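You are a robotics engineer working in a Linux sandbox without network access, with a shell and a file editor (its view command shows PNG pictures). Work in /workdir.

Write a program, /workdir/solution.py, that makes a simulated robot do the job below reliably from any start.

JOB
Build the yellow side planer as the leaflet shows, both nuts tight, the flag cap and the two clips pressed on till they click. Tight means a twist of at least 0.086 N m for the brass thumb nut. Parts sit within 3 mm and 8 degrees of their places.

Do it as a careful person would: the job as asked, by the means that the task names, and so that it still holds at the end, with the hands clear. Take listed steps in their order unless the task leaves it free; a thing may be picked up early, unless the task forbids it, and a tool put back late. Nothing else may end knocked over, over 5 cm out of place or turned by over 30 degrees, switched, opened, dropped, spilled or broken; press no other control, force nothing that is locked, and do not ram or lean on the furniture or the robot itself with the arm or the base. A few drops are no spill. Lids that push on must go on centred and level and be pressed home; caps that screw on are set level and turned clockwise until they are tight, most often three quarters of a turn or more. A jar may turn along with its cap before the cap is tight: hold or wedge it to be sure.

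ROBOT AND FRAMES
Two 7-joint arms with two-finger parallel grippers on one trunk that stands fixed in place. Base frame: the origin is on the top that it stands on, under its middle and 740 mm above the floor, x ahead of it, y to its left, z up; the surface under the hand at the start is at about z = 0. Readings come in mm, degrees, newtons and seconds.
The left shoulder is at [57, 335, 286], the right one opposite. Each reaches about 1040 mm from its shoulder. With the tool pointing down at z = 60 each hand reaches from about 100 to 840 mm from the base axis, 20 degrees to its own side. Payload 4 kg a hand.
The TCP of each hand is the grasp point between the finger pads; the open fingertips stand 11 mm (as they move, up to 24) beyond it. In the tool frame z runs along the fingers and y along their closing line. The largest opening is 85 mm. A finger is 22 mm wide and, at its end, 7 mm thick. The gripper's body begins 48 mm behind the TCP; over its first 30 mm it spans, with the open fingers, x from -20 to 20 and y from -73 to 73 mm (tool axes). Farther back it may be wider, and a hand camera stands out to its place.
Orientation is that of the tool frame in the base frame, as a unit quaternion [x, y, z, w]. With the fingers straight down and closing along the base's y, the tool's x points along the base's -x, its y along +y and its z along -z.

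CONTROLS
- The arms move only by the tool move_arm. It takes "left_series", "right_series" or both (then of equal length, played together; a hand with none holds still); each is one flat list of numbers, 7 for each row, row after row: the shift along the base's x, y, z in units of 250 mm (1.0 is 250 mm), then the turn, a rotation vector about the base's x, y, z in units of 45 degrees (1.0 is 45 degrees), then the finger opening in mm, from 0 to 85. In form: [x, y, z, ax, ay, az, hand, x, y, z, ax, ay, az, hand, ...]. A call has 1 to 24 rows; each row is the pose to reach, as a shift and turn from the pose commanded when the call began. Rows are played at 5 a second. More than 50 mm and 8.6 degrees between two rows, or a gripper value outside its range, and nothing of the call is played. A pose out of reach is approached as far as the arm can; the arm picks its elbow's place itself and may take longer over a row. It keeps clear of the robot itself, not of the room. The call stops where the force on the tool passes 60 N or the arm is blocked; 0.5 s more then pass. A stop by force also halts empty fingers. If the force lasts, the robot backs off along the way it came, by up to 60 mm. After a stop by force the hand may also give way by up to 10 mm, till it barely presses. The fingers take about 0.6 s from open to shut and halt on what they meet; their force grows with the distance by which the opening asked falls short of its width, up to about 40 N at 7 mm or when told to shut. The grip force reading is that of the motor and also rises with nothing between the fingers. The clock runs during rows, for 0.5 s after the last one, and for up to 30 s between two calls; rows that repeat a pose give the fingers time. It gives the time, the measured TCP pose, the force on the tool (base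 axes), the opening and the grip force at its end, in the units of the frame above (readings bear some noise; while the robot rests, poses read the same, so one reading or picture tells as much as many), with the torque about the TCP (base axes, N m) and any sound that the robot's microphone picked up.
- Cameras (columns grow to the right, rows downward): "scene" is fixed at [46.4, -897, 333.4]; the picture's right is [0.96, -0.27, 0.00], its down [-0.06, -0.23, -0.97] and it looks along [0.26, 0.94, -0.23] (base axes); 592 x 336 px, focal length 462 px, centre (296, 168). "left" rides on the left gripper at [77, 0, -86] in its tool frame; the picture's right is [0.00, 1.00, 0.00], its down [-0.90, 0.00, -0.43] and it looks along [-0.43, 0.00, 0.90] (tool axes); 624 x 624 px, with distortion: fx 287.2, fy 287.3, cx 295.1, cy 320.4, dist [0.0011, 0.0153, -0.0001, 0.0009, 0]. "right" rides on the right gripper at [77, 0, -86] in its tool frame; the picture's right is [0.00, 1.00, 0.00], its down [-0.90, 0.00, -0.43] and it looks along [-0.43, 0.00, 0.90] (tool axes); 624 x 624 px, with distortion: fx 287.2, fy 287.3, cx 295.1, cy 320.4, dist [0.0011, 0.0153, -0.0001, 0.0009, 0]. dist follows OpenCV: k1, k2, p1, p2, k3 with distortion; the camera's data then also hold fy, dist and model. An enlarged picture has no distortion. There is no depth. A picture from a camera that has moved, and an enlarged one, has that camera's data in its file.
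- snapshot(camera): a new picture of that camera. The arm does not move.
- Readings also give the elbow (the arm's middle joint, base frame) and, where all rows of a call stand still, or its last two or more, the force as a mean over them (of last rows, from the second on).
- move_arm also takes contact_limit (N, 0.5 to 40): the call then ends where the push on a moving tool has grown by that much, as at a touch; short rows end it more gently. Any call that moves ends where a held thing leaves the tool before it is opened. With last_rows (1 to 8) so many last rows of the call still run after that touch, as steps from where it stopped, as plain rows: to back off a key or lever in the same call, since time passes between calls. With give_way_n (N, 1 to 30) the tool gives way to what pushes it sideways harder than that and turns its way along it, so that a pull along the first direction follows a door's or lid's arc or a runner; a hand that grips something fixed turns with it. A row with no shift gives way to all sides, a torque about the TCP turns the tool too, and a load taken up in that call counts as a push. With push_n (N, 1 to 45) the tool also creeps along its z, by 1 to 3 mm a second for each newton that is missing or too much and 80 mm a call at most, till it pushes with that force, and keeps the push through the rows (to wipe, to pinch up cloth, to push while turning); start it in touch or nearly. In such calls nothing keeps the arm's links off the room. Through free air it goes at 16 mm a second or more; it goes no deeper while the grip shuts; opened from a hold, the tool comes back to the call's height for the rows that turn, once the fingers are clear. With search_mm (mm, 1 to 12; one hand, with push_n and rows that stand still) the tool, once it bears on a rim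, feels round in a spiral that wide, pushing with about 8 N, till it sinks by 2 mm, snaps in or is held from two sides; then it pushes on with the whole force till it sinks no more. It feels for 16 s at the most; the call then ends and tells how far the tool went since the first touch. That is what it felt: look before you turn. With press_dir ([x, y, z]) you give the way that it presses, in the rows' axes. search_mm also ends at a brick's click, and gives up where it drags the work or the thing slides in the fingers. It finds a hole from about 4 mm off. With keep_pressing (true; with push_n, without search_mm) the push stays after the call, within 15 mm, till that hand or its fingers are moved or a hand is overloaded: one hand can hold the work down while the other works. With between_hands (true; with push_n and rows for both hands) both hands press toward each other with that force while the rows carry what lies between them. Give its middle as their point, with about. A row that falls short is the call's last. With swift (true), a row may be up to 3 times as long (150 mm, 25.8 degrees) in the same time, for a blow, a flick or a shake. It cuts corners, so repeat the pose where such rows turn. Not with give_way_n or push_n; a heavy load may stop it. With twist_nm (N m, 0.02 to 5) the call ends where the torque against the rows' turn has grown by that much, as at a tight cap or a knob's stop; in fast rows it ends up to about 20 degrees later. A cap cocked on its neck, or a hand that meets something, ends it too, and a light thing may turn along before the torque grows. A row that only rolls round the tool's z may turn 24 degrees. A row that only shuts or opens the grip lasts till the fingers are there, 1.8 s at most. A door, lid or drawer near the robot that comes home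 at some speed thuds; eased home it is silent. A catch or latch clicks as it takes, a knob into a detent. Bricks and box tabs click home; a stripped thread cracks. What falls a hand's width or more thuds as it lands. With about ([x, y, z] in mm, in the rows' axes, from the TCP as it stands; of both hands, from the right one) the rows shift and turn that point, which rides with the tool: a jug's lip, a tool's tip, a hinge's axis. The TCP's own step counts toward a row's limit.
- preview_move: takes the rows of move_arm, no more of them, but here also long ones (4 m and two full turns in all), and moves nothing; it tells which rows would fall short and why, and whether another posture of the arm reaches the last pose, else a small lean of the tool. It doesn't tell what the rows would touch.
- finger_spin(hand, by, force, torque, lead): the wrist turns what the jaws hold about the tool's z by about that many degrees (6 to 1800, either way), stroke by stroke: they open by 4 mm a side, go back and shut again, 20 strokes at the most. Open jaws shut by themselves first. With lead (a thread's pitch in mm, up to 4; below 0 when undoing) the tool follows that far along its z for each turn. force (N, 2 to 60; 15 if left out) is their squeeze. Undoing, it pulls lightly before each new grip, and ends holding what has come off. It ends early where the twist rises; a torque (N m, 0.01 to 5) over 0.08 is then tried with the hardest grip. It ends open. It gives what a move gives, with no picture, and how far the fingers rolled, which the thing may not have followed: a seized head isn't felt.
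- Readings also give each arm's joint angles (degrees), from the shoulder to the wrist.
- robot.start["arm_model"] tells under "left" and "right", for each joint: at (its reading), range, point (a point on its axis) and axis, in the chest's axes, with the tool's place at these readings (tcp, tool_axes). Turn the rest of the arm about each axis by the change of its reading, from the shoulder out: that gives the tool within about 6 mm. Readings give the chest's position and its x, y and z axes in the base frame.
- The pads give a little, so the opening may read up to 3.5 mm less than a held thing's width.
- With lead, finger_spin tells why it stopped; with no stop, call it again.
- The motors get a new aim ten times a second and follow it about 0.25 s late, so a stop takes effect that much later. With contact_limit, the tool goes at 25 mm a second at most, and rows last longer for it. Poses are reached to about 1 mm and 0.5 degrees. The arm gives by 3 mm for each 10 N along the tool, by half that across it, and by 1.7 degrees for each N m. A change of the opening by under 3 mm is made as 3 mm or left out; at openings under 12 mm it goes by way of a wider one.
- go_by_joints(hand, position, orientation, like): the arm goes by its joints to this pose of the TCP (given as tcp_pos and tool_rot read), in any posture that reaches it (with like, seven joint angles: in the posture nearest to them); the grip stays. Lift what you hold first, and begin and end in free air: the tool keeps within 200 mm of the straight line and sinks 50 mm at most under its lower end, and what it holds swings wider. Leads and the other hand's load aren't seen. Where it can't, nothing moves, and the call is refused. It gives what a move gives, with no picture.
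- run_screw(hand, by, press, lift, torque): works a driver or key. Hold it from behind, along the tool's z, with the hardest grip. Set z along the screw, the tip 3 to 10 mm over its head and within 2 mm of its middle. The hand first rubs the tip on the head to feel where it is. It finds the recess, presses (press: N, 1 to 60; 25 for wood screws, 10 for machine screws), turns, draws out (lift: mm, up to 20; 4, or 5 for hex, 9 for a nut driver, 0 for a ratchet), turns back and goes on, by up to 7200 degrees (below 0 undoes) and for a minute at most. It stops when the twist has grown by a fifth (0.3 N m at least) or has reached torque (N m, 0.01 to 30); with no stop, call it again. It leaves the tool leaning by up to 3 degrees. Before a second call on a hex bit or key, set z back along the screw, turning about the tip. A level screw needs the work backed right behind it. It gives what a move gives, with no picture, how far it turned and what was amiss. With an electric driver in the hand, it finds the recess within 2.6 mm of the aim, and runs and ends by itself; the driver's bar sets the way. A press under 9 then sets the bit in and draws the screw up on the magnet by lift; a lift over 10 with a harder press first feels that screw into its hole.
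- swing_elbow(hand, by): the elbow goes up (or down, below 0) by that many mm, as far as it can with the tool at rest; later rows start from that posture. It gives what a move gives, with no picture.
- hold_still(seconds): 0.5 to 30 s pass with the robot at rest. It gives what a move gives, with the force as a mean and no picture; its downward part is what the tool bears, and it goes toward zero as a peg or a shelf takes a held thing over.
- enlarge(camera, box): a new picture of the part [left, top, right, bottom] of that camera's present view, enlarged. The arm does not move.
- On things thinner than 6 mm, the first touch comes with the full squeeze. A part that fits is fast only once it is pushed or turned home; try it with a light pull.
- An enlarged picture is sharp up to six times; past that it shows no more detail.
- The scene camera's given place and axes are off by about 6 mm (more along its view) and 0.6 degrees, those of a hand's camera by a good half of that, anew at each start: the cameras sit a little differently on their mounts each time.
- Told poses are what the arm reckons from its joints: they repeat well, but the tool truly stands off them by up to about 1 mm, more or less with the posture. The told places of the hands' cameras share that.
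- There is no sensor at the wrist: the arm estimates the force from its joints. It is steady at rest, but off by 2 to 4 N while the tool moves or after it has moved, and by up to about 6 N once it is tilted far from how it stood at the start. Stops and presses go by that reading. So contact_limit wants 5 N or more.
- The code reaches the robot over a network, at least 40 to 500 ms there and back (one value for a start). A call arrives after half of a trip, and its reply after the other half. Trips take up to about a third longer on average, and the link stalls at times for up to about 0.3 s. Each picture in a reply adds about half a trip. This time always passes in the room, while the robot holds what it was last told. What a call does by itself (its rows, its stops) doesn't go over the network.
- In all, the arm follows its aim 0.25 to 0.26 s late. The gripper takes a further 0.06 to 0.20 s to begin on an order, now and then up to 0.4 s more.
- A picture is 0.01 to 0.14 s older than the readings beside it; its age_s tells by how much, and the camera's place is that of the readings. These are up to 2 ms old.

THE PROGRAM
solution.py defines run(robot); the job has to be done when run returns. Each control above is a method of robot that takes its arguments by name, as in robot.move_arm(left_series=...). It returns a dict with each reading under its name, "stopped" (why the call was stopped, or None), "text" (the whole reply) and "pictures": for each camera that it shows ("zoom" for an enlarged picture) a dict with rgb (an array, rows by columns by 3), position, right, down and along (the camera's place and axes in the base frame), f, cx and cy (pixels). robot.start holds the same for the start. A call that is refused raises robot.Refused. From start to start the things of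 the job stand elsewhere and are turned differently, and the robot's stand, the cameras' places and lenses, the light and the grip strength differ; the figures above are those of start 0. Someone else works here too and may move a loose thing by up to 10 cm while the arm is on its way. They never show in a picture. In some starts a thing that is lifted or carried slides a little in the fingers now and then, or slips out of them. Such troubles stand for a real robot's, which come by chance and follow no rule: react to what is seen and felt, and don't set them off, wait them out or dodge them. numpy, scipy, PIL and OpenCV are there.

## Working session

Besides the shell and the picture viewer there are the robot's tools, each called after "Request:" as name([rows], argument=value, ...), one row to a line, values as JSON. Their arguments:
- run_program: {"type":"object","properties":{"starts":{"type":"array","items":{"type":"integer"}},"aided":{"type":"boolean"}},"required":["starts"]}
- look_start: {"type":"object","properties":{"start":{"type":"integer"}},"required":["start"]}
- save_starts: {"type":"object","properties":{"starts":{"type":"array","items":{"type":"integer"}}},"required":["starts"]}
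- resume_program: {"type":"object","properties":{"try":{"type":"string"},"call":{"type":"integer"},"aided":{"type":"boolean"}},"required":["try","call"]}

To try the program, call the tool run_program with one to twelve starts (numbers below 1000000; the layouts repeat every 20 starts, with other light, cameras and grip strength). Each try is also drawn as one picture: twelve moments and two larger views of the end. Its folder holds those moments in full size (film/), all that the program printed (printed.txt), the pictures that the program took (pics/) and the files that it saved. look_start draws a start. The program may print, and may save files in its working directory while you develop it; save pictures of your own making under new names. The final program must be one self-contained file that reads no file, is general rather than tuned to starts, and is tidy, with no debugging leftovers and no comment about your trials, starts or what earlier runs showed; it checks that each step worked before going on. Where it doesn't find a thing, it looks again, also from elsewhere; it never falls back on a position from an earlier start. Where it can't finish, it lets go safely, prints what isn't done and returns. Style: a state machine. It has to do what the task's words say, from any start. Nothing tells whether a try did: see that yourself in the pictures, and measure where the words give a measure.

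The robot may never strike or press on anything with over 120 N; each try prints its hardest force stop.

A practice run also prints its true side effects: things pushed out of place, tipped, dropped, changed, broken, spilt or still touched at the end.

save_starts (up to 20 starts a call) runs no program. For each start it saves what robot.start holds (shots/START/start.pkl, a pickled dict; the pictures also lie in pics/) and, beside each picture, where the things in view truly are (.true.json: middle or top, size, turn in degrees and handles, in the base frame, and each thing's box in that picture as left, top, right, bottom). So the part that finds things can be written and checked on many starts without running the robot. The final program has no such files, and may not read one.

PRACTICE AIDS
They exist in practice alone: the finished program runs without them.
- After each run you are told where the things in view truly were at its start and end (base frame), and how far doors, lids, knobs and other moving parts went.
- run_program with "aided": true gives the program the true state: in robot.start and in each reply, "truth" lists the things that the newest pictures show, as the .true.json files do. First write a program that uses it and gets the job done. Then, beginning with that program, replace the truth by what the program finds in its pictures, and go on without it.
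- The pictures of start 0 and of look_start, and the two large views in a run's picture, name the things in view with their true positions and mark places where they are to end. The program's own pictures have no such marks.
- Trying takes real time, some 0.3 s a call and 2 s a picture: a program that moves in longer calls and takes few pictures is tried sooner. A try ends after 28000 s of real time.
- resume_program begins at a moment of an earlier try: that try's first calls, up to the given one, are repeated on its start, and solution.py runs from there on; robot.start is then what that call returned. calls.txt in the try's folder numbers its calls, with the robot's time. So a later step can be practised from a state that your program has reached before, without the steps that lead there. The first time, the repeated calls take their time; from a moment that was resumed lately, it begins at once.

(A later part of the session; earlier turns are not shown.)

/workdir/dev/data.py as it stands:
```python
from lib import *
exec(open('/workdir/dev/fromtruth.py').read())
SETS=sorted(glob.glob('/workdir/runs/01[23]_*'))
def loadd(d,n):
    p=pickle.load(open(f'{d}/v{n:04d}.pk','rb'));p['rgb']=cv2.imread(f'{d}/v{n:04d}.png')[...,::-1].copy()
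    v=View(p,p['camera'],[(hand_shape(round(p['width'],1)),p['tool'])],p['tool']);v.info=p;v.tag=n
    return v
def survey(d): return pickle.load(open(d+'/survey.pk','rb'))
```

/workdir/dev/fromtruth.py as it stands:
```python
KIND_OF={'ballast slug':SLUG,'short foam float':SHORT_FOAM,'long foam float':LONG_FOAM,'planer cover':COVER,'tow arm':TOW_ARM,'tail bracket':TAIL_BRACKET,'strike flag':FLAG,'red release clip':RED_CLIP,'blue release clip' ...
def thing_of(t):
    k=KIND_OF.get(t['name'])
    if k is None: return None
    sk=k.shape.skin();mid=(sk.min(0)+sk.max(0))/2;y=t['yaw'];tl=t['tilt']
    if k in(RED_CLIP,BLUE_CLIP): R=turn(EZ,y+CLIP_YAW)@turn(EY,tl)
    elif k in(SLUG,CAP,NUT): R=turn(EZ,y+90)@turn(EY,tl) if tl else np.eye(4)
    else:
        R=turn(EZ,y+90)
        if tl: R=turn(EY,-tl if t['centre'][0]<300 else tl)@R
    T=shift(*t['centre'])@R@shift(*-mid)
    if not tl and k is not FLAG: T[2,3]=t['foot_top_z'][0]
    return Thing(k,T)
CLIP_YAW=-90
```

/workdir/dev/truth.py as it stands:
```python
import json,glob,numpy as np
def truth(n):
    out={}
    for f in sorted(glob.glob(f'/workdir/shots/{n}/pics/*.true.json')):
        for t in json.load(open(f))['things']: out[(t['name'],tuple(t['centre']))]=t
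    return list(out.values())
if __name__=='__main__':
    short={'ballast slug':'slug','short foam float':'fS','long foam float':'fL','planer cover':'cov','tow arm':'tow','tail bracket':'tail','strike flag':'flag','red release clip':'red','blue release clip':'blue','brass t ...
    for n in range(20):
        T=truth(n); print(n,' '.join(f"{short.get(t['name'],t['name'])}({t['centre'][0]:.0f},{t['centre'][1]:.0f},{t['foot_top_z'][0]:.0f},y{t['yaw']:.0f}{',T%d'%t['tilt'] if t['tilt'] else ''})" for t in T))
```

```bash
cd /workdir && cat src/g_plan.py
```

```text
# ---------------------------------------------------------------- planning a pick and its place

LOOK_HEIGHT = 110.0         # how far the arm has to be free to rise over a grip
TRAVEL_HEIGHT = 215.0       # of an empty hand
LIFT = 25.0                 # how far a part is lifted before it is looked at
HOVER = 15.0                # how far above its first touch a part arrives
STROKE = 30.0               # how far the hand rolls to either side as it turns a nut
WALLS = (730.0, 570.0)      # x and y that the arms stay short of
BONE = 48.0                 # the arms' radius
MAST = np.r_[[(0, 0, 25, 58), (35, 0, 100, 45), (-35, 0, 100, 50)], np.linspace((-5, 0, 120, 32), (-190, 0, 760, 32), 17)]
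COLUMN = np.array([(0, 0, z, 49) for z in range(0, 201, 25)] + [(0, 0, 245, 60), (0, 0, 285, 66)], float)


@dataclass(eq=False)
class Goal:
    """Where a part is to be set."""
    pose: np.ndarray
    step: Step = None           # None for a stopover
    cost: float = 0.0

    @property
    def engages(self):
        return self.step.kind.engages if self.step else 0.0

    @property
    def stroke(self):
        return STROKE if self.step and self.step.way == "screw" else 0.0

    def suits(self, grip):
        """Whether a part in that grip can be set here, for all that the tool's lean tells."""
        place = self.pose @ grip.tool
        centred = not self.stroke or np.hypot(*grip.tool[:2, 3]) < 2
        return centred and lean(place) <= (self.step.kind.steepest if self.step else 55) and abs(place[2, 1]) < 0.05


@dataclass(eq=False)
class Plan:
    arm: Arm
    thing: Thing
    grip: Grip
    goal: Goal
    opening: float              # of the fingers as they come down
    joints: np.ndarray          # at the grip
    cost: float


def lean(tool):
    return float(np.degrees(np.arccos(np.clip(-tool[2, 2], -1, 1))))


def parked(arm):
    """Joint angles that keep an arm high and out of the other one's way."""
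    return arm.chain.signs * (20 if arm.chain.shoulder[1] > 0 else -50, -8, 0, 75, 0, 100, 0)


class Planner:
    """Finds grips and ways. With slack it keeps smaller margins: a part never sits in the fingers quite as planned."""

    def __init__(self, world, arms, slack=0):
        self.world = world
        self.arms = arms
        self.slack = slack
        columns = [COLUMN + np.r_[arm.chain.shoulder[:2], 0, 0] for arm in arms]
        self.balls = {}             # for each arm, the rest of the robot
        for arm, other in (arms, arms[::-1]):
            bones = other.chain.bones(parked(other))
            hand = apply(other.chain.forward(parked(other))[0], [(0, 0, -110), (0, 0, -30)])
            self.balls[arm] = np.vstack([MAST, *columns, np.c_[bones, np.full(len(bones), BONE)], np.c_[hand, (105, 80)]])

    def leeway(self, arm, joints):
        """By how much the arm and its hand keep farther from the robot and the walls than they have to."""
        bones, balls = arm.chain.bones(joints), self.balls[arm]
        hand = apply(arm.chain.forward(joints)[0], hand_probes(40)[0][::12])
        with_upper_arm = np.r_[balls, np.c_[bones[:5], np.full(5, BONE)]]
        return min((cdist(bones[3:], balls[:, :3]) - balls[:, 3]).min() - BONE - 10,
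                   (cdist(hand, with_upper_arm[:, :3]) - with_upper_arm[:, 3]).min() - 10,
                   (WALLS - bones[:, :2]).min() - BONE, (WALLS - hand[:, :2]).min())

    def fits(self, arm, joints, pillars):
        """Whether the arm keeps clear of the robot and the room."""
        bones, give = arm.chain.bones(joints)[3:], 6 * self.slack
        return self.leeway(arm, joints) > -give and spare_room(pillars, bones, np.full(len(bones), BONE + 10 - give)) >= 0

    def postures(self, arm, tool, pillars):
        """The joints, the easiest first, with which the arm reaches a pose and fits there."""
        for _, rough in arm.chain.postures(tool):
            joints = arm.chain.follow(rough, tool, 4)
            if arm.chain.strain(joints) < np.inf and self.fits(arm, joints, pillars):
                yield joints

    def glide(self, arm, joints, poses, pillars):
        """The joints after rows through the poses, or None if the arm would not get through."""
        for k, goal in enumerate(poses):
            before, joints = joints, arm.chain.follow(joints, goal)
            if np.abs(joints - before).max() > 22 + 4 * self.slack or arm.chain.spare(joints).min() < 3.5 - 2 * self.slack:
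                return None
            if (len(poses) - 1 - k) % 2 == 0 and not self.fits(arm, joints, pillars):
                return None
        return joints

    def above(self, arm, joints, tool):
        """The pose and joints to which the arm can rise straight up, to the height at which it travels."""
        pillars = self.world.pillars()
        for higher in line(tool, raised(tool, TRAVEL_HEIGHT - tool[2, 3]), 20, 5) if tool[2, 3] < TRAVEL_HEIGHT - 5 else ():
            next_joints = self.glide(arm, joints, [higher], pillars)
            if next_joints is None:
                break
            tool, joints = higher, next_joints
        return tool, joints

    def passable(self, arm, joints, end):
        """Whether an arm with an empty hand can go straight from some joint angles to others."""
        pillars = self.world.pillars()
        return all(self.fits(arm, between, pillars) and hand_room(pillars, raised(arm.chain.forward(between)[0], -15), 60) >= 0
                   for between in np.linspace(joints, end, int(np.abs(end - joints).max() / 6) + 3)[1:-1])

    def route(self, arm, joints, start, goal, pillars, load):
        """A low way up from the start, across, and down to the goal: its poses and the last joints, or None."""
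        points = np.vstack([hand_probes(30)[0][::5], load])
        needs = np.full(len(points), 12.0)
        for height in max(start[2, 3], goal[2, 3]) + np.arange(0, 180, 20):
            first, last = (raised(T, height - T[2, 3]) for T in (start, goal))
            if min(spare_room(pillars, apply(T, points), needs) for T in (first, last)) < 0:
                continue
            up = line(start, first, 25, 5)
            lifted = self.glide(arm, joints, up, pillars)
            if lifted is None:
                return None
            ends = sorted(arm.chain.postures(last), key=lambda entry: entry[0] + np.linalg.norm(entry[1] - lifted) / 60)
            ways = [self.sweep(arm.chain, lifted, end, first, last) for _, end in ends[:2]] + [line(first, last, 25, 5)]
            too_low = False
            for across in ways:
                if any(spare_room(pillars, apply(T, points), needs) < 0 for T in across):
                    too_low = True
                    continue
                rest = across + line(last, goal, 25, 5)
                arrived = self.glide(arm, lifted, rest, pillars)
                if arrived is not None:
                    return up + rest, arrived
            if not too_low:
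                return None
        return None

    @staticmethod
    def sweep(chain, joints, end, first, last):
        """Level poses from first to last, near the way that the joints would take the tool."""
        count = int(np.abs(end - joints).max() / 3) + 1
        poses = [chain.forward(joints + (end - joints) * k / count)[0] for k in range(count + 1)]
        slips = step_between(poses[0], first), step_between(poses[-1], last)
        kept = [first]
        for k, T in enumerate(poses[1:], 1):
            T = nudged(T, slips[0] * (1 - k / count) + slips[1] * k / count)
            T[2, 3] = last[2, 3]
            if k == count or np.linalg.norm(step_between(kept[-1], T) / (25, 25, 25, 5, 5, 5)) > 0.55:
                kept += line(kept[-1], T, 30, 6)
        return kept[1:]

    def pick_cost(self, thing, grip):
        """What speaks against taking the thing so, and the opening to come down with."""
        tool = thing.pose @ grip.taking
        others = self.world.pillars(without=thing)
        shut = hand_room(others, tool, grip.width)
        best = (np.inf, 0.0)
        for gap in (6.0, 4.0, 9.0, 2.5, 12.0) if shut >= 0 else ():
            opening = grip.width + 2 * gap
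            spare = min(shut + 2, hand_room(others, tool, opening) + 1, hand_room(thing.pillars, tool, opening) + 1.5)
            if spare >= 2:
                best = min(best, (max(0.0, 4.5 - spare) * 0.3 + abs(gap - 6) * 0.05, opening))
            if best[0] < 0.2:
                break
        return best

    def place_cost(self, thing, grip, goal):
        """What speaks against setting the thing down so, and how far above the goal it has to be let go."""
        others = self.world.pillars(without=thing)
        for early in np.arange(0, (thing.kind.drops if goal.step else 5) + 0.5):
            tool = raised(goal.pose @ grip.tool, early)
            spare = min(hand_room(others, tool @ turn(EZ, roll), grip.width + gap)
                        for gap in (0, 8) for roll in np.arange(-goal.stroke, goal.stroke + 1, 15))
            if spare >= 0:
                return 0.2 * early + 0.1 * max(0.0, 2 - spare), early
        return (2.0, early) if spare >= -0.8 * self.slack else (np.inf, 0.0)

    def carriage(self, arm, joints, start, thing, grip, goal):
        """The poses that carry a held thing from the start to over its goal, or None if it could not be set there."""
        place, pillars = goal.pose @ grip.tool, self.world.pillars(without=thing)
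        hover = raised(place, goal.engages + HOVER)
        way = self.route(arm, joints, start, hover, pillars, apply(inv(grip.tool), thing.kind.shape.skin(6.0)))
        end = way and self.glide(arm, way[1], line(hover, place, 25, 5), pillars)
        return way[0] if end is not None and abs(end[6]) + goal.stroke < 168 + 4 * self.slack else None

    def seats(self, step):
        return [Goal(self.world.seat(step) @ turn(EZ, 360 * k / step.kind.symmetry), step) for k in range(step.kind.symmetry)]

    def free_spots(self, thing, count=3):
        """Places on the board with much room around them, for the thing to be set down and taken anew."""
        pillars = [p for p in self.world.pillars(without=thing) if p.high[2] > BOARD_TOP + 2]
        grid = apply(self.world.board, [(x, y, 3) for x in range(-75, 136, 15) for y in range(-315, 316, 15)])
        room = np.min([p.gap(grid) for p in pillars], axis=0)
        size = thing.kind.shape.size / 2
        bases = cdist(grid[:, :2], [arm.chain.shoulder[:2] for arm in self.arms]).min(axis=1)
        worth = np.minimum(room - size, 55) - np.abs(bases - 400) / 6
        spots = []
        for k in np.argsort(-worth):
            if len(spots) < count and room[k] > size + 8 and all(np.linalg.norm(grid[k] - s) > 80 for s in spots):
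                spots.append(grid[k])
        return spots

    def stopovers(self, thing, rests):
        """Goals at which the thing lies on a free spot in one of those rests."""
        shape, goals = thing.kind.shape, []
        for (rank, spot), (order, rest), yaw in itertools.product(enumerate(self.free_spots(thing)), enumerate(rests), range(0, 360, 30)):
            T = shift(*spot) @ turn(EZ, yaw) @ rest @ shift(*-shape.middle)
            goals.append(Goal(raised(T, BOARD_TOP - shape.lowest(T)), cost=0.3 * rank + 0.5 * order))
        return goals

    def goals_for(self, plan, grip):
        """The goals to try for a thing that is held so: the planned one, like ones, then any stopover."""
        thing, planned = plan.thing, plan.goal
        like = self.seats(planned.step) if planned.step else []
        like.sort(key=lambda goal: -goal.pose[:3, 0] @ planned.pose[:3, 0])
        aside = self.stopovers(thing, thing.kind.rests) + [Goal(thing.pose)]
        aside.sort(key=lambda goal: goal.cost + np.linalg.norm(step_between(planned.pose, goal.pose)[3:]) / 30)
        for goal in [planned] + like[1:] + aside:
            if lean(goal.pose @ grip.tool) < 68 and self.place_cost(thing, grip, goal)[0] < np.inf:
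                yield goal

    def choose(self, things, step, barred):
        """The plan for one of some like things. One that has fallen on the hull goes first."""
        hull = self.world.hull.pillars[0]
        fallen = [thing for thing in things if hull.gap(thing.middle[None] * (1, 1, 0))[0] < 0]
        for group in (fallen, things):
            direct = [Search(self, thing, self.seats(step), barred).run() for thing in group] if len(group) > 1 else []
            plan = min(filter(None, direct), key=lambda plan: plan.cost, default=None)
            plan = plan or next(filter(None, (self.plan(thing, step, barred) for thing in group)), None)
            if plan:
                return plan
        return None

    def plan(self, thing, step, barred):
        """How to take the thing to its seat or else, in that order of choice, to where it can be taken on from, or be turned further."""
        seats, rests = self.seats(step), thing.kind.rests

        @functools.cache
        def leads_on(goal):
            moved = Thing(thing.kind, goal.pose)
            with self.world.supposing(thing, moved):
                return Search(self, moved, seats, dearest=6.0).run() is not None

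        direct = Search(self, thing, seats, barred).run()
        if direct and direct.cost < 4:
            return direct
        onward = self.stopovers(thing, [rest for rest in rests if thing.kind.symmetry != ROUND or rest is UPRIGHT])
        further = self.stopovers(thing, [rest for rest in rests if rest[2, 2] > thing.pose[2, 2] - 0.5])
        searches = [Search(self, thing, onward, barred, accepts=leads_on), Search(self, thing, onward, barred, True, leads_on),
                    Search(self, thing, [goal for goal in further if goal.pose[2, 2] > thing.pose[2, 2] + 0.5], barred),
                    Search(self, thing, further, barred, True)]
        return direct or next(filter(None, map(Search.run, searches)), None)


class Search:
    """Finds the cheapest way to take a thing and set it at one of some goals. The dear checks come last.

    `barred` lists arms with tool poses at which a pick has failed.
    """

    def __init__(self, planner, thing, goals, barred=(), cramped=False, accepts=lambda goal: True, dearest=14.0):
        self.planner, self.thing, self.goals, self.barred = planner, thing, goals, barred
        self.cramped, self.accepts, self.dearest = cramped, accepts, dearest
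        self.pillars = planner.world.pillars(without=thing)
        self.queue, self.order = [], itertools.count()
        self.known, self.failures = {}, collections.Counter()

    def push(self, cost, stage, *arguments):
        if cost < self.dearest:
            heapq.heappush(self.queue, (cost, next(self.order), stage, arguments))

    def recall(self, what, tool, find):
        key = what, np.round(tool[:3] * (50, 50, 50, 2)).astype(int).tobytes()
            self.known[key] = find()

    def strain(self, arm, tool):
        return self.recall(arm, tool, lambda: min([entry[0] for entry in arm.chain.postures(tool)], default=np.inf))

    def run(self):
        for grip in self.thing.kind.grips(self.thing.pose, self.cramped) if self.goals else ():
            pick = self.thing.pose @ grip.taking
            if any(goal.suits(grip) for goal in self.goals[::1 if len(self.goals) < 30 else 12]):
                for arm in self.planner.arms:
                    self.push(grip.cost + (lean(pick) / 35) ** 2 + 4 * abs(pick[2, 1]), self.reach_pick, arm, grip, pick)
        while self.queue and self.failures.total() < 200:
            cost, _, stage, arguments = heapq.heappop(self.queue)
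            plan = stage(cost, *arguments)
            if plan:
                return plan
        return None

    def reach_pick(self, cost, arm, grip, pick):
        if not any(arm is other and np.linalg.norm(step_between(pick, T)) < 12 for other, T in self.barred):
            far = max(0.0, np.linalg.norm(pick[:2, 3] - arm.chain.shoulder[:2]) - 480) / 200
            self.push(cost + self.strain(arm, pick) + far, self.clear_pick, arm, grip, pick)

    def clear_pick(self, cost, arm, grip, pick):
        extra, opening = self.recall("pick", pick, lambda: self.planner.pick_cost(self.thing, grip))
        self.push(cost + extra, self.stand_at_pick, arm, grip, pick, opening)

    def stand_at_pick(self, cost, arm, grip, pick, opening):
        up = line(pick, raised(pick, LOOK_HEIGHT), 25, 5)
        ways = ((joints, self.planner.glide(arm, joints, up, self.pillars)) for joints in self.planner.postures(arm, pick, self.pillars))
        for rank, (joints, risen) in enumerate(itertools.islice((way for way in ways if way[1] is not None), 2)):
            tight = max(0.0, 20 - min(self.planner.leeway(arm, joints), self.planner.leeway(arm, risen))) / 8
            for goal in self.goals:
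                if goal.suits(grip):
                    turned = np.linalg.norm(step_between(self.thing.pose, goal.pose)[3:])
                    extra = 0.5 * rank + tight + goal.cost + (lean(goal.pose @ grip.tool) / 50) ** 2 + turned / 400
                    self.push(cost + extra, self.clear_place, Plan(arm, self.thing, grip, goal, opening, joints, cost))

    def clear_place(self, cost, plan):
        place = plan.goal.pose @ plan.grip.tool
        if self.strain(plan.arm, place) < np.inf:
            extra = self.recall("place", place, lambda: self.planner.place_cost(self.thing, plan.grip, plan.goal)[0])
            self.push(cost + self.strain(plan.arm, place) + extra, self.confirm, plan)

    def confirm(self, cost, plan):
        arm, grip, goal = plan.arm, plan.grip, plan.goal
        marks = (arm, grip), (arm, goal, round(yaw_of(goal.pose @ grip.tool @ UPSIDE_DOWN) / 30))
        if max(self.failures[mark] for mark in marks) >= 3 or not self.accepts(goal):
            return None
        pick = self.thing.pose @ grip.taking
        joints = arm.chain.follow(plan.joints, raised(pick, LIFT), 3)
        if self.planner.carriage(arm, joints, raised(pick, LIFT), self.thing, grip, goal) is None:
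            self.failures.update(marks)
            return None
        plan.cost = cost
        return plan
```

```bash
cd /workdir && cat src/e_kinds.py && cat dev/dbg2.py dev/debug.py dev/rp.py
```

```text
# ---------------------------------------------------------------- how each kind of part lies, is held and goes on

UPRIGHT, ON_SIDE, UPSIDE_DOWN = np.eye(4), turn(EY, 90), turn(EY, 180)
ROUND = 24
ALL_ROUND, ACROSS_X, ACROSS_Y = range(0, 360, 360 // ROUND), (90, 270), (0, 180)
TILTS = [base + tilt for base in (0, 90, 180, 270) for tilt in (-30, -20, -10, 0, 10, 20, 30, 37, 45, 53)]
ASIDES = (0, -5, 5)


@dataclass(eq=False)
class Pinch:
    """A place at which to hold a part. With no yaw and no tilt the tool points down its z and closes along its y."""
    place: np.ndarray
    yaws: tuple
    width: float
    insets: tuple           # how far behind the fingertips the place may lie, the best first
    tilts: tuple = tuple(TILTS)
    asides: tuple = (0,)    # how far off the pads' middle line it may lie
    cost: float = 0.0


@dataclass(eq=False)
class Grip:
    tool: np.ndarray        # the tool's pose in the part's frame, once the part is held
    taking: np.ndarray      # and while the fingers shut: they turn the part by the difference
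    width: float
    cost: float = 0.0


@dataclass(eq=False)
class Kind:
    name: str
    shape: Shape
    colour: str
    pinches: list
    rests: list                     # the turns in which it lies on a top, the usual one first
    symmetry: int = 1               # in how many turns about its z it looks the same
    reversible: bool = False        # whether it looks the same upside down
    gentle: bool = False            # whether more than a touch would swing it in the fingers
    engages: float = 10.0           # how far above its seat it meets what guides it
    drops: float = 0.0              # from how far above its seat it may be let go
    overshoot: float = 2.5          # how far past its seat it is aimed, to be sure of a touch
    squeeze: float = 85.0           # by how much the opening asked falls short of its width
    steepest: float = 62.0          # how far the tool may lean as it is set in place
    painted: Shape = None           # the part of it that has its colour
    balance: np.ndarray = None      # its centre of weight

    def __post_init__(self):
        self.painted = self.painted or self.shape
        self.balance = self.shape.skin().mean(axis=0) if self.balance is None else self.balance

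    @property
    def soft(self):
        return self.squeeze < 10

    def usual(self, T):
        """Of the poses in which the part looks as it does in that one, one that is close to a rest."""
        alike = [T @ turn(EZ, 360 * k / self.symmetry) for k in range(self.symmetry)]
        alike += [T @ shift(*2 * self.shape.middle) @ UPSIDE_DOWN] if self.reversible else []
        return max(alike, key=lambda A: min(0.9, max(A[2, :3] @ rest[2, :3] for rest in self.rests)))

    def height(self, T, seat):
        """How far the part at that pose is above its seat; a raised corner of its body counts, too."""
        corners = self.shape.solids[0].corners
        return max(T[2, 3] - seat[2, 3], (apply(T, corners) - apply(seat, corners))[:, 2].max() - 1)

    def grips(self, T, cramped=False):
        """The grips from above for the part at that pose; for a cramped place also skew ones, and at the pads' edges."""
        skews = [(0, 0, 0), (18, 0, 0), (-18, 0, 0), (0, 0, 20), (0, 0, -20)] if cramped else [(0, 0, 0)]
        for pinch in self.pinches:
            for yaw, tilt, skew in itertools.product(pinch.yaws, pinch.tilts, skews):
                if skew[2] and pinch.yaws is ALL_ROUND and abs(T[2, 2]) > 0.9:
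                    continue
                square = pinch.place @ turn(EZ, yaw) @ turn(EY, 180 + tilt)
                skewed = square @ pose(rotation(skew))
                up = T[2, :3] @ skewed[:3, :3]
                if up[0] < -0.45 or abs(up[1]) > 0.45 or up[2] > -0.57:
                    continue
                for inset, aside in itertools.product(pinch.insets, ASIDES + (-8, 8) if cramped else pinch.asides):
                    back = shift(aside, 0, inset - fingertip(pinch.width - 2))
                    cost = pinch.cost + (abs(inset - pinch.insets[0]) + abs(aside)) / 8 + any(skew)
                    yield Grip(square @ back, skewed @ back, pinch.width, cost)


def foam_kind(name, length):
    places, tilts = (0, -10, 10) if length < 60 else (0,), TILTS[1:8]
    pinches = [Pinch(shift(0, y, 14), ACROSS_X, 49, (3, 6, 9), tilts, cost=abs(y) / 25) for y in places]
    if length < 60:
        pinches += [Pinch(shift(x, 0, 14), ACROSS_Y, 49, (3, 6, 9), tilts, cost=abs(x) / 25) for x in places]
    else:
        pinches += [Pinch(shift(0, y, 14), ACROSS_X, 49, (6, 9), tilts, cost=2.5) for y in (-25, 25)]
    return Kind(name, foam_shape(length), "white", pinches, [UPRIGHT], 4 if length < 60 else 2,
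                gentle=True, drops=6, overshoot=0, squeeze=6, painted=Shape([box((-24, 24), (0.5 - length / 2, length / 2 - 0.5), (17, 18))]))


def bracket_kind(name, post, height):
    place = shift(0, post, min(height - 8, 30))
    return Kind(name, bracket_shape(post, height), "black",
                [Pinch(place, ACROSS_X, 12, (7, 4)), Pinch(place, ACROSS_Y, 12, (7, 4), cost=1.0)],
                [UPRIGHT, ON_SIDE, turn(EY, -90), turn(EX, -90)], engages=16, drops=2, steepest=35)


def endwise(length, insets):
    return Pinch(shift(z=length / 2) @ turn(EX, 90), ACROSS_Y, length, insets, cost=2.0)


def clip_kind(colour):
    pinches = [Pinch(shift(z=16), ACROSS_Y, 15, (4, 2, 7)), Pinch(shift(z=26), ACROSS_X, 14, (4, 2, 7), cost=0.7),
               Pinch(shift(z=21), ACROSS_Y, 14.6, (4, 2), cost=1.0), Pinch(shift(z=7), ACROSS_Y, 16, (4, 2), cost=1.5),
               Pinch(shift(z=6), ACROSS_X, 16, (4, 2), cost=2.0), Pinch(shift(z=28), ACROSS_X, 14, (12,), (0,)), endwise(42, (4, 2))]
    return Kind(f"{colour} clip", clip_shape(), colour, pinches, [ON_SIDE, UPRIGHT, turn(EX, 90)], 2, engages=9.5)


SLUG = Kind("slug", slug_shape(), "grey",
            [Pinch(shift(z=14), ALL_ROUND, 15, (3, 6), asides=ASIDES), Pinch(shift(z=9), ALL_ROUND, 15, (5, 3), cost=0.5),
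             endwise(18, (4, 2))], [UPRIGHT, ON_SIDE], ROUND, reversible=True, gentle=True, drops=6)
LONG_FOAM, SHORT_FOAM = foam_kind("long foam float", 114), foam_kind("short foam float", 49)
COVER = Kind("cover", cover_shape(), "yellow", [Pinch(shift(-30, -8, 21), ACROSS_X, 10, (6,), (0, 15))], [UPRIGHT],
             engages=29, drops=18, steepest=20)
TOW_ARM, TAIL_BRACKET = bracket_kind("tow arm", 38, 49.5), bracket_kind("tail bracket", 36, 21.2)
NUT = Kind("thumb nut", nut_shape(), "brass", [Pinch(shift(z=7), ALL_ROUND, 17.5, (4.5, 2.5), asides=ASIDES), endwise(12.5, (5, 3))],
           [UPRIGHT, UPSIDE_DOWN, ON_SIDE], ROUND, steepest=3)
FLAG = Kind("flag", flag_shape(), "orange", [Pinch(shift(z=5), ACROSS_Y, 16, (3.5, 2), range(-15, 31, 15))], [UPRIGHT],
            engages=18, drops=3, steepest=20, painted=Shape(flag_shape().solids[2:]), balance=np.array([20, -1, 3]))
CAP = Kind("flag cap", cap_shape(), "black", [Pinch(shift(z=5.5), ALL_ROUND, 13.5, (4, 2), asides=ASIDES), endwise(12, (4, 2))],
           [UPRIGHT, UPSIDE_DOWN, ON_SIDE], ROUND, steepest=20)
RED_CLIP, BLUE_CLIP = clip_kind("red"), clip_kind("blue")
HULL = Kind("hull", hull_shape(), "yellow", [], [UPRIGHT])
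PARTS = [COVER, LONG_FOAM, SHORT_FOAM, FLAG, RED_CLIP, BLUE_CLIP, NUT, TOW_ARM, TAIL_BRACKET, SLUG, CAP]

DECK = 26.6                         # the cover's top, in the hull's frame
POCKET_FLOOR = HALF_THICKNESS - POCKET_DEPTH
IN_JIG = {HULL: footed(HULL.shape, 0), COVER: footed(COVER.shape, HALF_THICKNESS - DECK)}


@dataclass(eq=False)
class Step:
    kind: Kind
    seat: np.ndarray        # in the hull's frame
    way: str = "set"        # "set", "screw" or "press"

    @property
    def leeway(self):
        """A part that gets this close above its seat has found it."""
        return {"set": 2.8, "screw": 7.6, "press": 5.0}[self.way]


STEPS = [Step(SLUG, shift(x, y, POCKET_FLOOR + 1)) for x, y in SLUG_HOLES] + [
    Step(LONG_FOAM, shift(13, np.mean(POCKETS[0]), POCKET_FLOOR)),
    Step(SHORT_FOAM, shift(13, np.mean(POCKETS[1]), POCKET_FLOOR)),
    Step(COVER, shift(z=DECK - HALF_THICKNESS)),
    Step(TOW_ARM, shift(*STUDS[0], DECK)),
    Step(TAIL_BRACKET, shift(*STUDS[1], DECK)),
    Step(NUT, shift(*STUDS[0], DECK + 6), "screw"),
    Step(NUT, shift(*STUDS[1], DECK + 6), "screw"),
    Step(FLAG, shift(*PIVOT, DECK)),
    Step(CAP, shift(*PIVOT, DECK + 9.3), "press"),
    Step(RED_CLIP, shift(STUDS[0][0], STUDS[0][1] + 38, DECK + 49.5), "press"),
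    Step(BLUE_CLIP, shift(STUDS[1][0], STUDS[1][1] + 36, DECK + 21.2), "press")]

# ======== dev only: tracing of the job
def _wrap(cls, name, fn):
    orig = getattr(cls, name)
    def w(self, *a, **k):
        t0 = time.process_time(); r = orig(self, *a, **k); fn(self, r, time.process_time() - t0, *a, **k); return r
    setattr(cls, name, w)
_views = []
_look3 = Arm.look
def _look4(self, *a, **k):
    v = _look3(self, *a, **k); _views[:] = [v]; return v
Arm.look = _look4
def _td(t): return f"{t.kind.name[:10]}{t.middle} up{t.pose[2,:3]}"
def _sd(s): return f"{_td(s.thing)} s{s.support:.2f} f{s.fill:.2f} v{s.seen:.2f} w{s.worth:.2f}{'' if s.sure else ' UNSURE'}"
def _ov(items, name):
    try: overlay(_views[0], items, name)
    except Exception as e: print('overlay', e)
def _identify(self, r, dt, arm, outline, *a, **k):
    print(f"   id#{DBG['n']} {_sd(r)} {dt:.1f}s"); _ov([(r.thing.kind.shape, r.thing.pose)], 'id')
_wrap(Eyes, 'identify', _identify)
_recs = []
_wrap(Patch, 'recognise', lambda self, r, *a, **k: _recs.append(r))
def _confirm(self, r, dt, arm, thing):
    r = _recs[-1]
    print(f"   confirm#{DBG['n']} {_sd(r)} d{step_between(thing.pose, r.thing.pose)}"); _ov([(r.thing.kind.shape, r.thing.pose)], 'pre')
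_wrap(Eyes, 'confirm', _confirm)
def _inhand(self, r, dt, arm, kind, held):
    print(f"   inhand#{DBG['n']} d{step_between(held, r.pose)} s{r.support:.2f} n{r.count} w{arm.width} {dt:.1f}s"); _ov([(_fits[-1][0], _views[0].tool @ r.pose)], 'hand')
_wrap(Eyes, 'in_hand', _inhand)
_fit = fit_shape; _fits = []
def fit_shape(shape, expected, view, *a, **k):
    r = _fit(shape, expected, view, *a, **k); _fits.append((shape, expected, r)); del _fits[:-40]; return r
def _base(self, r, dt, *a, **k):
    L = [x for x in _fits if x[0] in IN_JIG.values()]; sh, e, f0 = L[0]; f = max((x[2] for x in L), key=lambda f: f.support + .02 * (f is f0)); _fits.clear()
    print(f"   base#{DBG['n']} d{step_between(e, f.pose)} s{f.support:.2f}/{f0.support:.2f} n{f.count}"); _ov([(sh, f.pose)], 'base')
_wrap(Eyes, 'base', _base)
def _atseat(self, r, dt, arm, kind, seat, *a, **k):
    ok = is_home(r, seat); f0 = next(x[2] for x in _fits[::-1] if x[1] is seat); r = next((x[2] for x in _fits if r and x[2].pose is r.pose), f0)
    print(f"   seat#{DBG['n']} {'' if ok else 'BAD '}{kind.name[:10]} d{step_between(seat, r.pose)} s{r.support:.2f}/{f0.support:.2f} n{r.count}"); _ov([(kind.shape, r.pose)], 'seat')
_wrap(Eyes, 'near_seat', _atseat)
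_wrap(Eyes, 'calibrate', lambda self, r, dt, arm: print('   cal', arm.name, step_between(arm.NOMINAL_MOUNT, arm.mount), r[:3, 3], f'yaw {yaw_of(r):.2f} s{_fits[-2][2].support:.2f} {_fits[-1][2].support:.2f}'))
_wrap(Eyes, 'survey', lambda self, r, dt: print('   surveyed; missing', {k.name: n for k, n in self.unfound().items()}, 'clutter', len(self.world.clutter)))
def _chosen(self, p, dt, things, step, barred):
    if not p: print('== NO PLAN', step.kind.name, f'{dt:.0f}s'); return
    print(f"== {_td(p.thing)} {p.arm.name[0]} c{p.cost:.1f} lean {lean(p.thing.pose @ p.grip.taking):.0f}/{lean(p.goal.pose @ p.grip.tool):.0f} w{p.grip.width:.0f}/{p.opening:.0f} g{p.grip.cost:.1f}",
          '' if p.goal.step else f'VIA {p.goal.pose[:3,3]} up{p.goal.pose[2,:3]}', 'skew' if np.abs(p.grip.tool - p.grip.taking).max() > .01 else '', f'{dt:.0f}s')
_wrap(Planner, 'choose', _chosen)
_wrap(Job, 'lower', lambda self, r, dt, goal, early: print(f"   lower#{DBG['n']} {'ok' if r else 'MISS'} h{self.plan.thing.kind.height(self.plan.arm.tool @ self.held, self.seat):.1f} e{early:.0f}"))
_wrap(Arm, 'feel', lambda self, r, dt, goal, *a, **k: print(f"   feel#{DBG['n']} {'hit' if r else 'free'} d{step_between(goal, self.tool)} F{self.reading('ft_force')}"))
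_KS = PARTS + [HULL]
def _save(job, state):
    w, p = job.world, job.plan
    th = lambda t: (_KS.index(t.kind), t.pose)
    d = dict(state=state, arms=[(a.mount, a.wood, a.offset, a.aim, a.opening) for a in job.arms], board=w.board, hull=w.hull and w.hull.pose,
             seats={STEPS.index(s): T for s, T in w.seats.items()}, loose=[th(t) for t in w.loose], clutter=[p_.corners for p_ in w.clutter],
             held=job.held, seat=job.seat, calibrated=job.calibrated, n=DBG['n'], inspected=[(s and STEPS.index(s), n) for s, n in job.inspections.items()],
             plan=p and (job.arms.index(p.arm), th(p.thing), w.loose.index(p.thing) if p.thing in w.loose else None, (p.grip.tool, p.grip.taking, p.grip.width), (p.goal.pose, p.goal.step and STEPS.index(p.goal.step)), p.opening, p.joints))
    pickle.dump(d, open(f"s{DBG['n']:04d}_{state}.pk", 'wb'))
def _load(job, d):
    w = job.world; th = lambda e: Thing(_KS[e[0]], e[1])
    for a, e in zip(job.arms, d['arms']): a.mount, a.wood, a.offset, a.aim, a.opening = e
    w.seats = {STEPS[k]: T for k, T in d['seats'].items()}; w.set_board(d['board']); w.set_hull(d['hull'])
    w.loose = [th(e) for e in d['loose']]; w.clutter = [Pillar(c) for c in d['clutter']]
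    job.held, job.seat, job.calibrated = d['held'], d['seat'], d['calibrated']; DBG['n'] = d['n']; job.inspections.update({s if s is None else STEPS[s]: n for s, n in d['inspected']})
    if d['plan']:
        a, t, k, g, go, o, j = d['plan']
        job.plan = Plan(job.arms[a], th(t) if k is None else w.loose[k], Grip(*g), Goal(go[0], None if go[1] is None else STEPS[go[1]]), o, j, 0)
    return State[d['state']]
def _stated(name):
    orig = getattr(Job, name.lower())
    def w(self):
        _save(self, name); print(f"[{name} #{DBG['n']} t{self.link.readings['time']:.0f}]"); return orig(self)
    setattr(Job, name.lower(), w)
for _s in State:
    if _s is not State.END: _stated(_s.name)
RESUME = None; PATIENCE = 4
def run(robot):
    import builtins, sys, io
    log = open('log.txt', 'w'); real = sys.stdout; sys.stdout = log
    t0 = time.time()
    try:
        if RESUME:
            s0 = pickle.load(open(RESUME.rsplit('/', 1)[0] + '/start0.pk', 'rb'))
            robot.start.update(s0)
            job = Job(robot); job.run(_load(job, pickle.load(open(RESUME, 'rb'))))
        else:
            pickle.dump({k: robot.start[k] for k in ('arm_model', 'pictures', 'chest position')}, open('start0.pk', 'wb'))
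            Job(robot).run()
    except Exception:
        traceback.print_exc(file=log)
    finally:
        sys.stdout = real; log.close()
    import re
    L = open('log.txt').read().split('\n')
    for l in L:
        if re.match(r'[A-Z_]+: |Not done|The planer|\w*Error|== NO', l): print(l[:160])
    print(f"calls {DBG['n']} pics {DBG['pic']} real {time.time() - t0:.0f}s cpu {time.process_time():.0f}s")


# ======== dev only
import pickle, time, traceback
np.set_printoptions(precision=1, suppress=True, linewidth=200)
DBG = dict(n=0, pic=0, fit=0, on=True)
_call = Link.call
STD = ('left_', 'right_', 'chest', 'time', 'left joints', 'right joints')
def _logged(self, control, **kw):
    DBG['n'] += 1; t0 = time.time()
    r = _call(self, control, **kw)
    h = kw.get('hand') or kw.get('camera') or ('left' if 'left_series' in kw else 'right')
    if 'left_tcp_pos' in r:
        opt = {k: v for k, v in kw.items() if k not in ('left_series', 'right_series', 'hand', 'position', 'orientation', 'like')}
        extra = [l for l in r['text'].split('\n') if l and not l.startswith(STD)]
        rows = len(kw.get(h + '_series', [])) // 7
        print(f"  #{DBG['n']} t{r['time']:.0f} {control[:6]}{rows or ''} {h[0]} {opt or ''} p{np.array(r[h+'_tcp_pos'])} F{np.array(r[h+'_ft_force'])} M{r[h+'_moment']} w{r[h+'_grip_width']} g{r[h+'_finger_force']}",
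              (f"dq{np.array(r[h+'_joint angles'])-kw['like']}" if 'like' in kw else ''), ' | '.join(extra))
    return r
Link.call = _logged
_look = Arm.look
def _look2(self, *a, **k):
    v = _look(self, *a, **k); DBG['pic'] += 1; v.tag = DBG['n']
    cv2.imwrite(f'v{v.tag:04d}.png', v.picture['rgb'][..., ::-1])
    pickle.dump(dict(f=v.f, cx=v.centre[0], cy=v.centre[1], camera=v.camera, tool=v.tool, width=self.width, arm=self.name, joints=self.joints, wood=v.wood), open(f'v{v.tag:04d}.pk', 'wb'))
    return v
Arm.look = _look2
def overlay(view, items, name):
    im = (255 * (view.picture['rgb'][..., ::-1] / 255.) ** .6).astype(np.uint8)
    for sh, T in items:
        P, n, o = edge_points(sh, T, view); u = view.project(apply(T, P))[0]
        for a, oo in zip(u, o): cv2.circle(im, tuple(np.round(a * 8).astype(int)), 8, (0, 0, 255) if oo else (255, 0, 0), -1, cv2.LINE_AA, 3)
    cv2.putText(im, name, (4, 18), 0, .6, (255, 255, 255), 2)
    cv2.imwrite(f'o{view.tag:04d}_{name.split()[0]}.jpg', im)
# offline replay of saved states and views
from data import *
import time,types,re
_src=open('/workdir/dev/dbg2.py').read(); _KS=PARTS+[HULL]; DBG={}
exec(_src[_src.index('def _load'):_src.index('def _stated')])
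def rundir(r): return glob.glob(f'/workdir/runs/{r}')[0]
def setarm(arm,tool,joints,width):
    R=arm.link.readings; R[arm.name+'_tcp_pos']=tool[:3,3]-arm.offset; R[arm.name+'_tool_rot']=Rotation.from_matrix(tool[:3,:3]).as_quat()
    R[arm.name+'_joint angles']=joints; R[arm.name+'_grip_width']=width
def job_at(r,n,state='*'):
    d=rundir(r); s0=pickle.load(open(d+'/start0.pk','rb'))
    for h in ('left','right'): s0.update({h+'_tcp_pos':[0,0,0],h+'_tool_rot':[0,1,0,0],h+'_grip_width':85,h+'_joint angles':[0]*7,h+'_finger_force':30})
    job=Job(types.SimpleNamespace(start=s0)); f=[f for f in sorted(glob.glob(f'{d}/s[0-9]*_{state}.pk'),key=os.path.getmtime) if int(f.split('/')[-1][1:5])<=n][-1]
    job.state=_load(job,pickle.load(open(f,'rb'))); job.dir=d
    return job
def use_view(job,n):
    v=loadd(job.dir,n); v.wood=v.info['wood']; arm=job.arms[v.info['arm']=='right']; setarm(arm,v.tool,v.info['joints'],v.info['width'])
    base=list(v.screens)
    def look(*a,**k): v.screens=list(base); return v
    arm.look=look; return arm,v
def loglines(r): return open(rundir(r)+'/log.txt').read().split('\n')
```

```bash
cd /workdir && cat dev/ed.py && cat dev/t_plan.py && cat dev/t_near.py && cat runs/026_start7/printed.txt | head -60 && grep -n "out of reach" runs/025_start77/log.txt | head -5
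```

```text
def sub(f,a,b):
    f='/workdir/'+f;s=open(f).read(); assert s.count(a)==1,(f,a,s.count(a)); open(f,'w').write(s.replace(a,b))
def between(f,a,b,new):
    """replace from the start of a up to (not including) b"""
    f='/workdir/'+f;s=open(f).read(); assert s.count(a)==1,(f,a,s.count(a)); i=s.index(a);j=s.index(b,i+len(a)) if b else len(s); open(f,'w').write(s[:i]+new+s[j:])
from lib import *
exec(open('dev/fromtruth.py').read())
from truth import truth
import time
class R:
    Refused=Exception
def setup(n):
    r=R();r.start=pickle.load(open(f'shots/{n}/start.pkl','rb'));link=Link(r);arms=[Arm(link,h) for h in('left','right')]
    th=[x for x in map(thing_of,[t for t in truth(n) if 'yaw' in t]) if x]
    if n==10:
        t=[t for t in th if t.kind is BLUE_CLIP][0];th.remove(t);th.append(Thing(BLUE_CLIP,BLUE_CLIP.usual(shift(199.6,-363,7.5)@turn(EZ,-12)@turn(EX,-90)@shift(z=-21))))
    c=[t for t in truth(n) if t['name']=='strike flag'][0]['centre']
    w=World();w.set_board(shift(round(c[0]-47,-1),c[1]+254,18));w.loose=[x for x in th if x.kind is not HULL]
    return w,arms,Planner(w,arms)
def desc(p):
    pick=p.thing.pose@p.grip.taking;e=PP.place_cost(p.thing,p.grip,p.goal)[1]
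    return f"{p.arm.name[0]} c{p.cost:.1f} l{lean(pick):.0f}/{lean(p.goal.pose@p.grip.tool):.0f} w{p.grip.width:.0f}/{p.opening:.0f}"+(f" e{e:.0f}" if e else '')+(' skew' if np.abs(p.grip.tool-p.grip.taking).max()>.01 else '')+f" g{p.grip.cost:.1f}"
def play(w,P,n):
    global PP;PP=P;out=[]
    for st in STEPS:
        t0=time.time();c=[t for t in w.loose if t.kind is st.kind];via=''
        for hop in range(4):
            if not c: break
            ok=[x for x in (Search(P,t,P.seats(st)).run() for t in c) if x] if len(c)>1 else []
            p=min(ok,key=lambda p:p.cost) if ok else next(filter(None,(P.plan(t,st,[]) for t in c)),None)
            if not p: out.append(f'**{st.kind.name[:6]} NONE {via} {c[0].middle.round()} {time.time()-t0:.0f}s**');w.loose.remove(c[0]);break
            w.loose.remove(p.thing)
            if p.goal.step:
                if p.cost>2.5 or via or time.time()-t0>5: out.append(f"{st.kind.name[:6]}:{via}{desc(p)} {time.time()-t0:.0f}s")
                break
            via+=f'VIA[{p.thing.middle.round()[:2]} {desc(p)}] ';c=[Thing(st.kind,p.goal.pose)];w.loose+=c
        else: out.append(f'**{st.kind.name[:6]} LOOP {via}**');w.loose.remove(c[0])
        w.build_in(st,w.seat(st))
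    print(n,'\n   '.join(out),flush=True)
if __name__=='__main__':
  for n in map(int,sys.argv[1:]):
    w,arms,P=setup(n);play(w,P,n)
from rp import *
np.set_printoptions(precision=1, suppress=True, linewidth=200)
def near(job,arm,tool,w):
    P=hand_probes(w)[0]; H=apply(tool,P); B=job.planner.balls[arm]
    D=cdist(H,B[:,:3])-B[:,3]; i,j=np.unravel_index(D.argmin(),D.shape)
    col=job.arms[arm is job.arms[0]].chain.shoulder
    r=np.hypot(*(H[:,:2]-col[:2]).T); k=r.argmin()
    print('tcp',tool[:3,3],'gap %.0f'%D.min(),'pt',P[i],H[i],'ball',B[j],'| axis dist %.0f'%r[k],P[k],H[k], 'body axis', [round(float(np.hypot(*(apply(tool,(0,0,z))-col)[:2]))) for z in (0,-60,-120,-180,-240)])
r,n=sys.argv[1],int(sys.argv[2]); job=job_at(r,n); arm,v=use_view(job,n)
print(arm.joints, v.tool[:3,:3].T.round(2).tolist(), job.planner.leeway(arm,arm.joints))
for z in map(float,sys.argv[3:]): near(job,arm,raised(v.tool,z-v.tool[2,3]),20)
[ 60. 330.] 0 0 35 r141 leeway -5 t the robot's body
[ 60. 330.] 0 0 140 r149 leeway -15 meet the other arm
[ 60. 330.] 0 0 215 r151 leeway 16 meet the other arm
[ 60. 330.] 180 0 35 r112 leeway -11 t the robot's body
[ 60. 330.] 180 0 140 r116 leeway -5 meet the other arm
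[ 60. 330.] 180 0 215 r120 leeway 10 meet the other arm
[ 60. 330.] 90 0 35 r126 leeway 1 t the robot's body
[ 60. 330.] 90 0 140 r126 leeway -2 t the robot's body
[ 60. 330.] 90 0 215 r133 leeway -9 meet the other arm
[ 60. 330.] -90 0 35 r125 leeway 2 t the robot's body
[ 60. 330.] -90 0 140 r125 leeway -7 t the robot's body
[ 60. 330.] -90 0 215 r133 leeway -5 meet the other arm
[ 60. 330.] 180 -20 35 r84 leeway 3 t the robot's body
[ 60. 330.] 180 -20 140 r83 leeway 3 meet the other arm
[ 60. 330.] 180 -20 215 r86 leeway 1 meet the other arm
[ 60. 330.] 180 20 35 r191 leeway -34 meet the other arm
[ 60. 330.] 180 20 140 r155 leeway -30 meet the other arm
[ 60. 330.] 180 20 215 r167 leeway -15 meet the other arm
[ 60. 330.] 135 0 35 r113 leeway -10 t the robot's body
[ 60. 330.] 135 0 140 r115 leeway -7 meet the other arm
[ 60. 330.] 135 0 215 r118 leeway -1 meet the other arm
[ 60. 330.] -135 0 35 r130 leeway 3 t the robot's body
[ 60. 330.] -135 0 140 r130 leeway -1 t the robot's body
[ 60. 330.] -135 0 215 r128 leeway -17 meet the other arm
[ 60. 330.] 45 0 35 r130 leeway 2 t the robot's body
[ 60. 330.] 45 0 140 r130 leeway -7 t the robot's body
[ 60. 330.] 45 0 215 r128 leeway -15 meet the other arm
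[  60. -330.] 0 0 35 r235 leeway 84 s at the shoulder)
[  60. -330.] 0 0 140 r173 leeway 13 s at the shoulder)
[  60. -330.] 0 0 215 r131 leeway -26 t the robot's body
[  60. -330.] 180 0 35 r235 leeway 111 s at the shoulder)
[  60. -330.] 180 0 140 r173 leeway 49 s at the shoulder)
[  60. -330.] 180 0 215 r109 leeway -9 t the robot's body
[  60. -330.] 90 0 35 r235 leeway 107 s at the shoulder)
[  60. -330.] 90 0 140 r173 leeway 36 s at the shoulder)
[  60. -330.] 90 0 215 r126 leeway -16 t the robot's body
[  60. -330.] -90 0 35 r235 leeway 107 s at the shoulder)
[  60. -330.] -90 0 140 r173 leeway 39 s at the shoulder)
[  60. -330.] -90 0 215 r126 leeway -18 t the robot's body
[  60. -330.] 180 -20 35 r137 leeway 56 s at the shoulder)
[  60. -330.] 180 -20 140 r91 leeway 7 s at the shoulder)
[  60. -330.] 180 -20 215 r77 leeway -5 t the robot's body
[  60. -330.] 180 20 35 r257 leeway 86 s at the shoulder)
[  60. -330.] 180 20 140 r285 leeway 103 s at the shoulder)
[  60. -330.] 180 20 215 r182 leeway 27 s at the shoulder)
[  60. -330.] 135 0 35 r236 leeway 109 s at the shoulder)
[  60. -330.] 135 0 140 r173 leeway 40 s at the shoulder)
[  60. -330.] 135 0 215 r123 leeway -20 t the robot's body
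[  60. -330.] -135 0 35 r236 leeway 112 s at the shoulder)
[  60. -330.] -135 0 140 r173 leeway 51 s at the shoulder)
[  60. -330.] -135 0 215 r104 leeway -6 t the robot's body
[  60. -330.] 45 0 35 r236 leeway 89 s at the shoulder)
[  60. -330.] 45 0 140 r173 leeway 9 s at the shoulder)
[  60. -330.] 45 0 215 r131 leeway -1 t the robot's body
[0. 0.] 0 0 35 r106 leeway -6 t the robot's body
[0. 0.] 0 0 140 r81 leeway -13 t the robot's body
[0. 0.] 0 0 215 r62 leeway 1 t the robot's body
[0. 0.] 180 0 35 r70 leeway -38 t the robot's body
[0. 0.] 180 0 140 r43 leeway -25 t the robot's body
? every row is in reach
134:  #104 t263 move_a1 r  p[148.2 286.5  87.7] F[ 0.   0.7 -0.6] M[0.03, -0.19, 0.2] w23.6 g0.0  right hand out of reach, approached as far as the arm can: row 1 (row 1: the arm would meet the robot's body; short by 5.0 mm and 0.0 degrees)
142:  #108 t270 move_a5 r  p[148.1 287.  139.5] F[ 1.1  1.5 -1.8] M[-0.18, 0.01, 0.04] w22.9 g0.1  right hand out of reach, approached as far as the arm can: row 3 (row 3: the arm would meet the other arm; short by 9.0 mm and 0.0 degrees)
146:  #109 t271 move_a2 r  p[147.8 286.8 138.8] F[ 1.   1.3 -1.4] M[-0.08, -0.02, 0.07] w22.9 g0.2  right hand out of reach, approached as far as the arm can: row 1 (row 1: the arm would meet the other arm; short by 38.0 mm and 0.0 degrees)
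150:  #110 t272 move_a2 r  p[147.8 286.8 139. ] F[ 1.1  1.3 -1.4] M[-0.08, 0.02, 0.08] w22.9 g0.1  right hand out of reach, approached as far as the arm can: row 1 (row 1: the arm would meet the other arm; short by 39.0 mm and 0.0 degrees)
154:  #111 t273 move_a2 r  p[147.8 286.8 138.9] F[ 0.9  1.5 -1.4] M[-0.11, -0.02, 0.08] w22.9 g0.1  right hand out of reach, approached as far as the arm can: row 1 (row 1: the arm would meet the other arm; short by 39.0 mm and 0.0 degrees)
```

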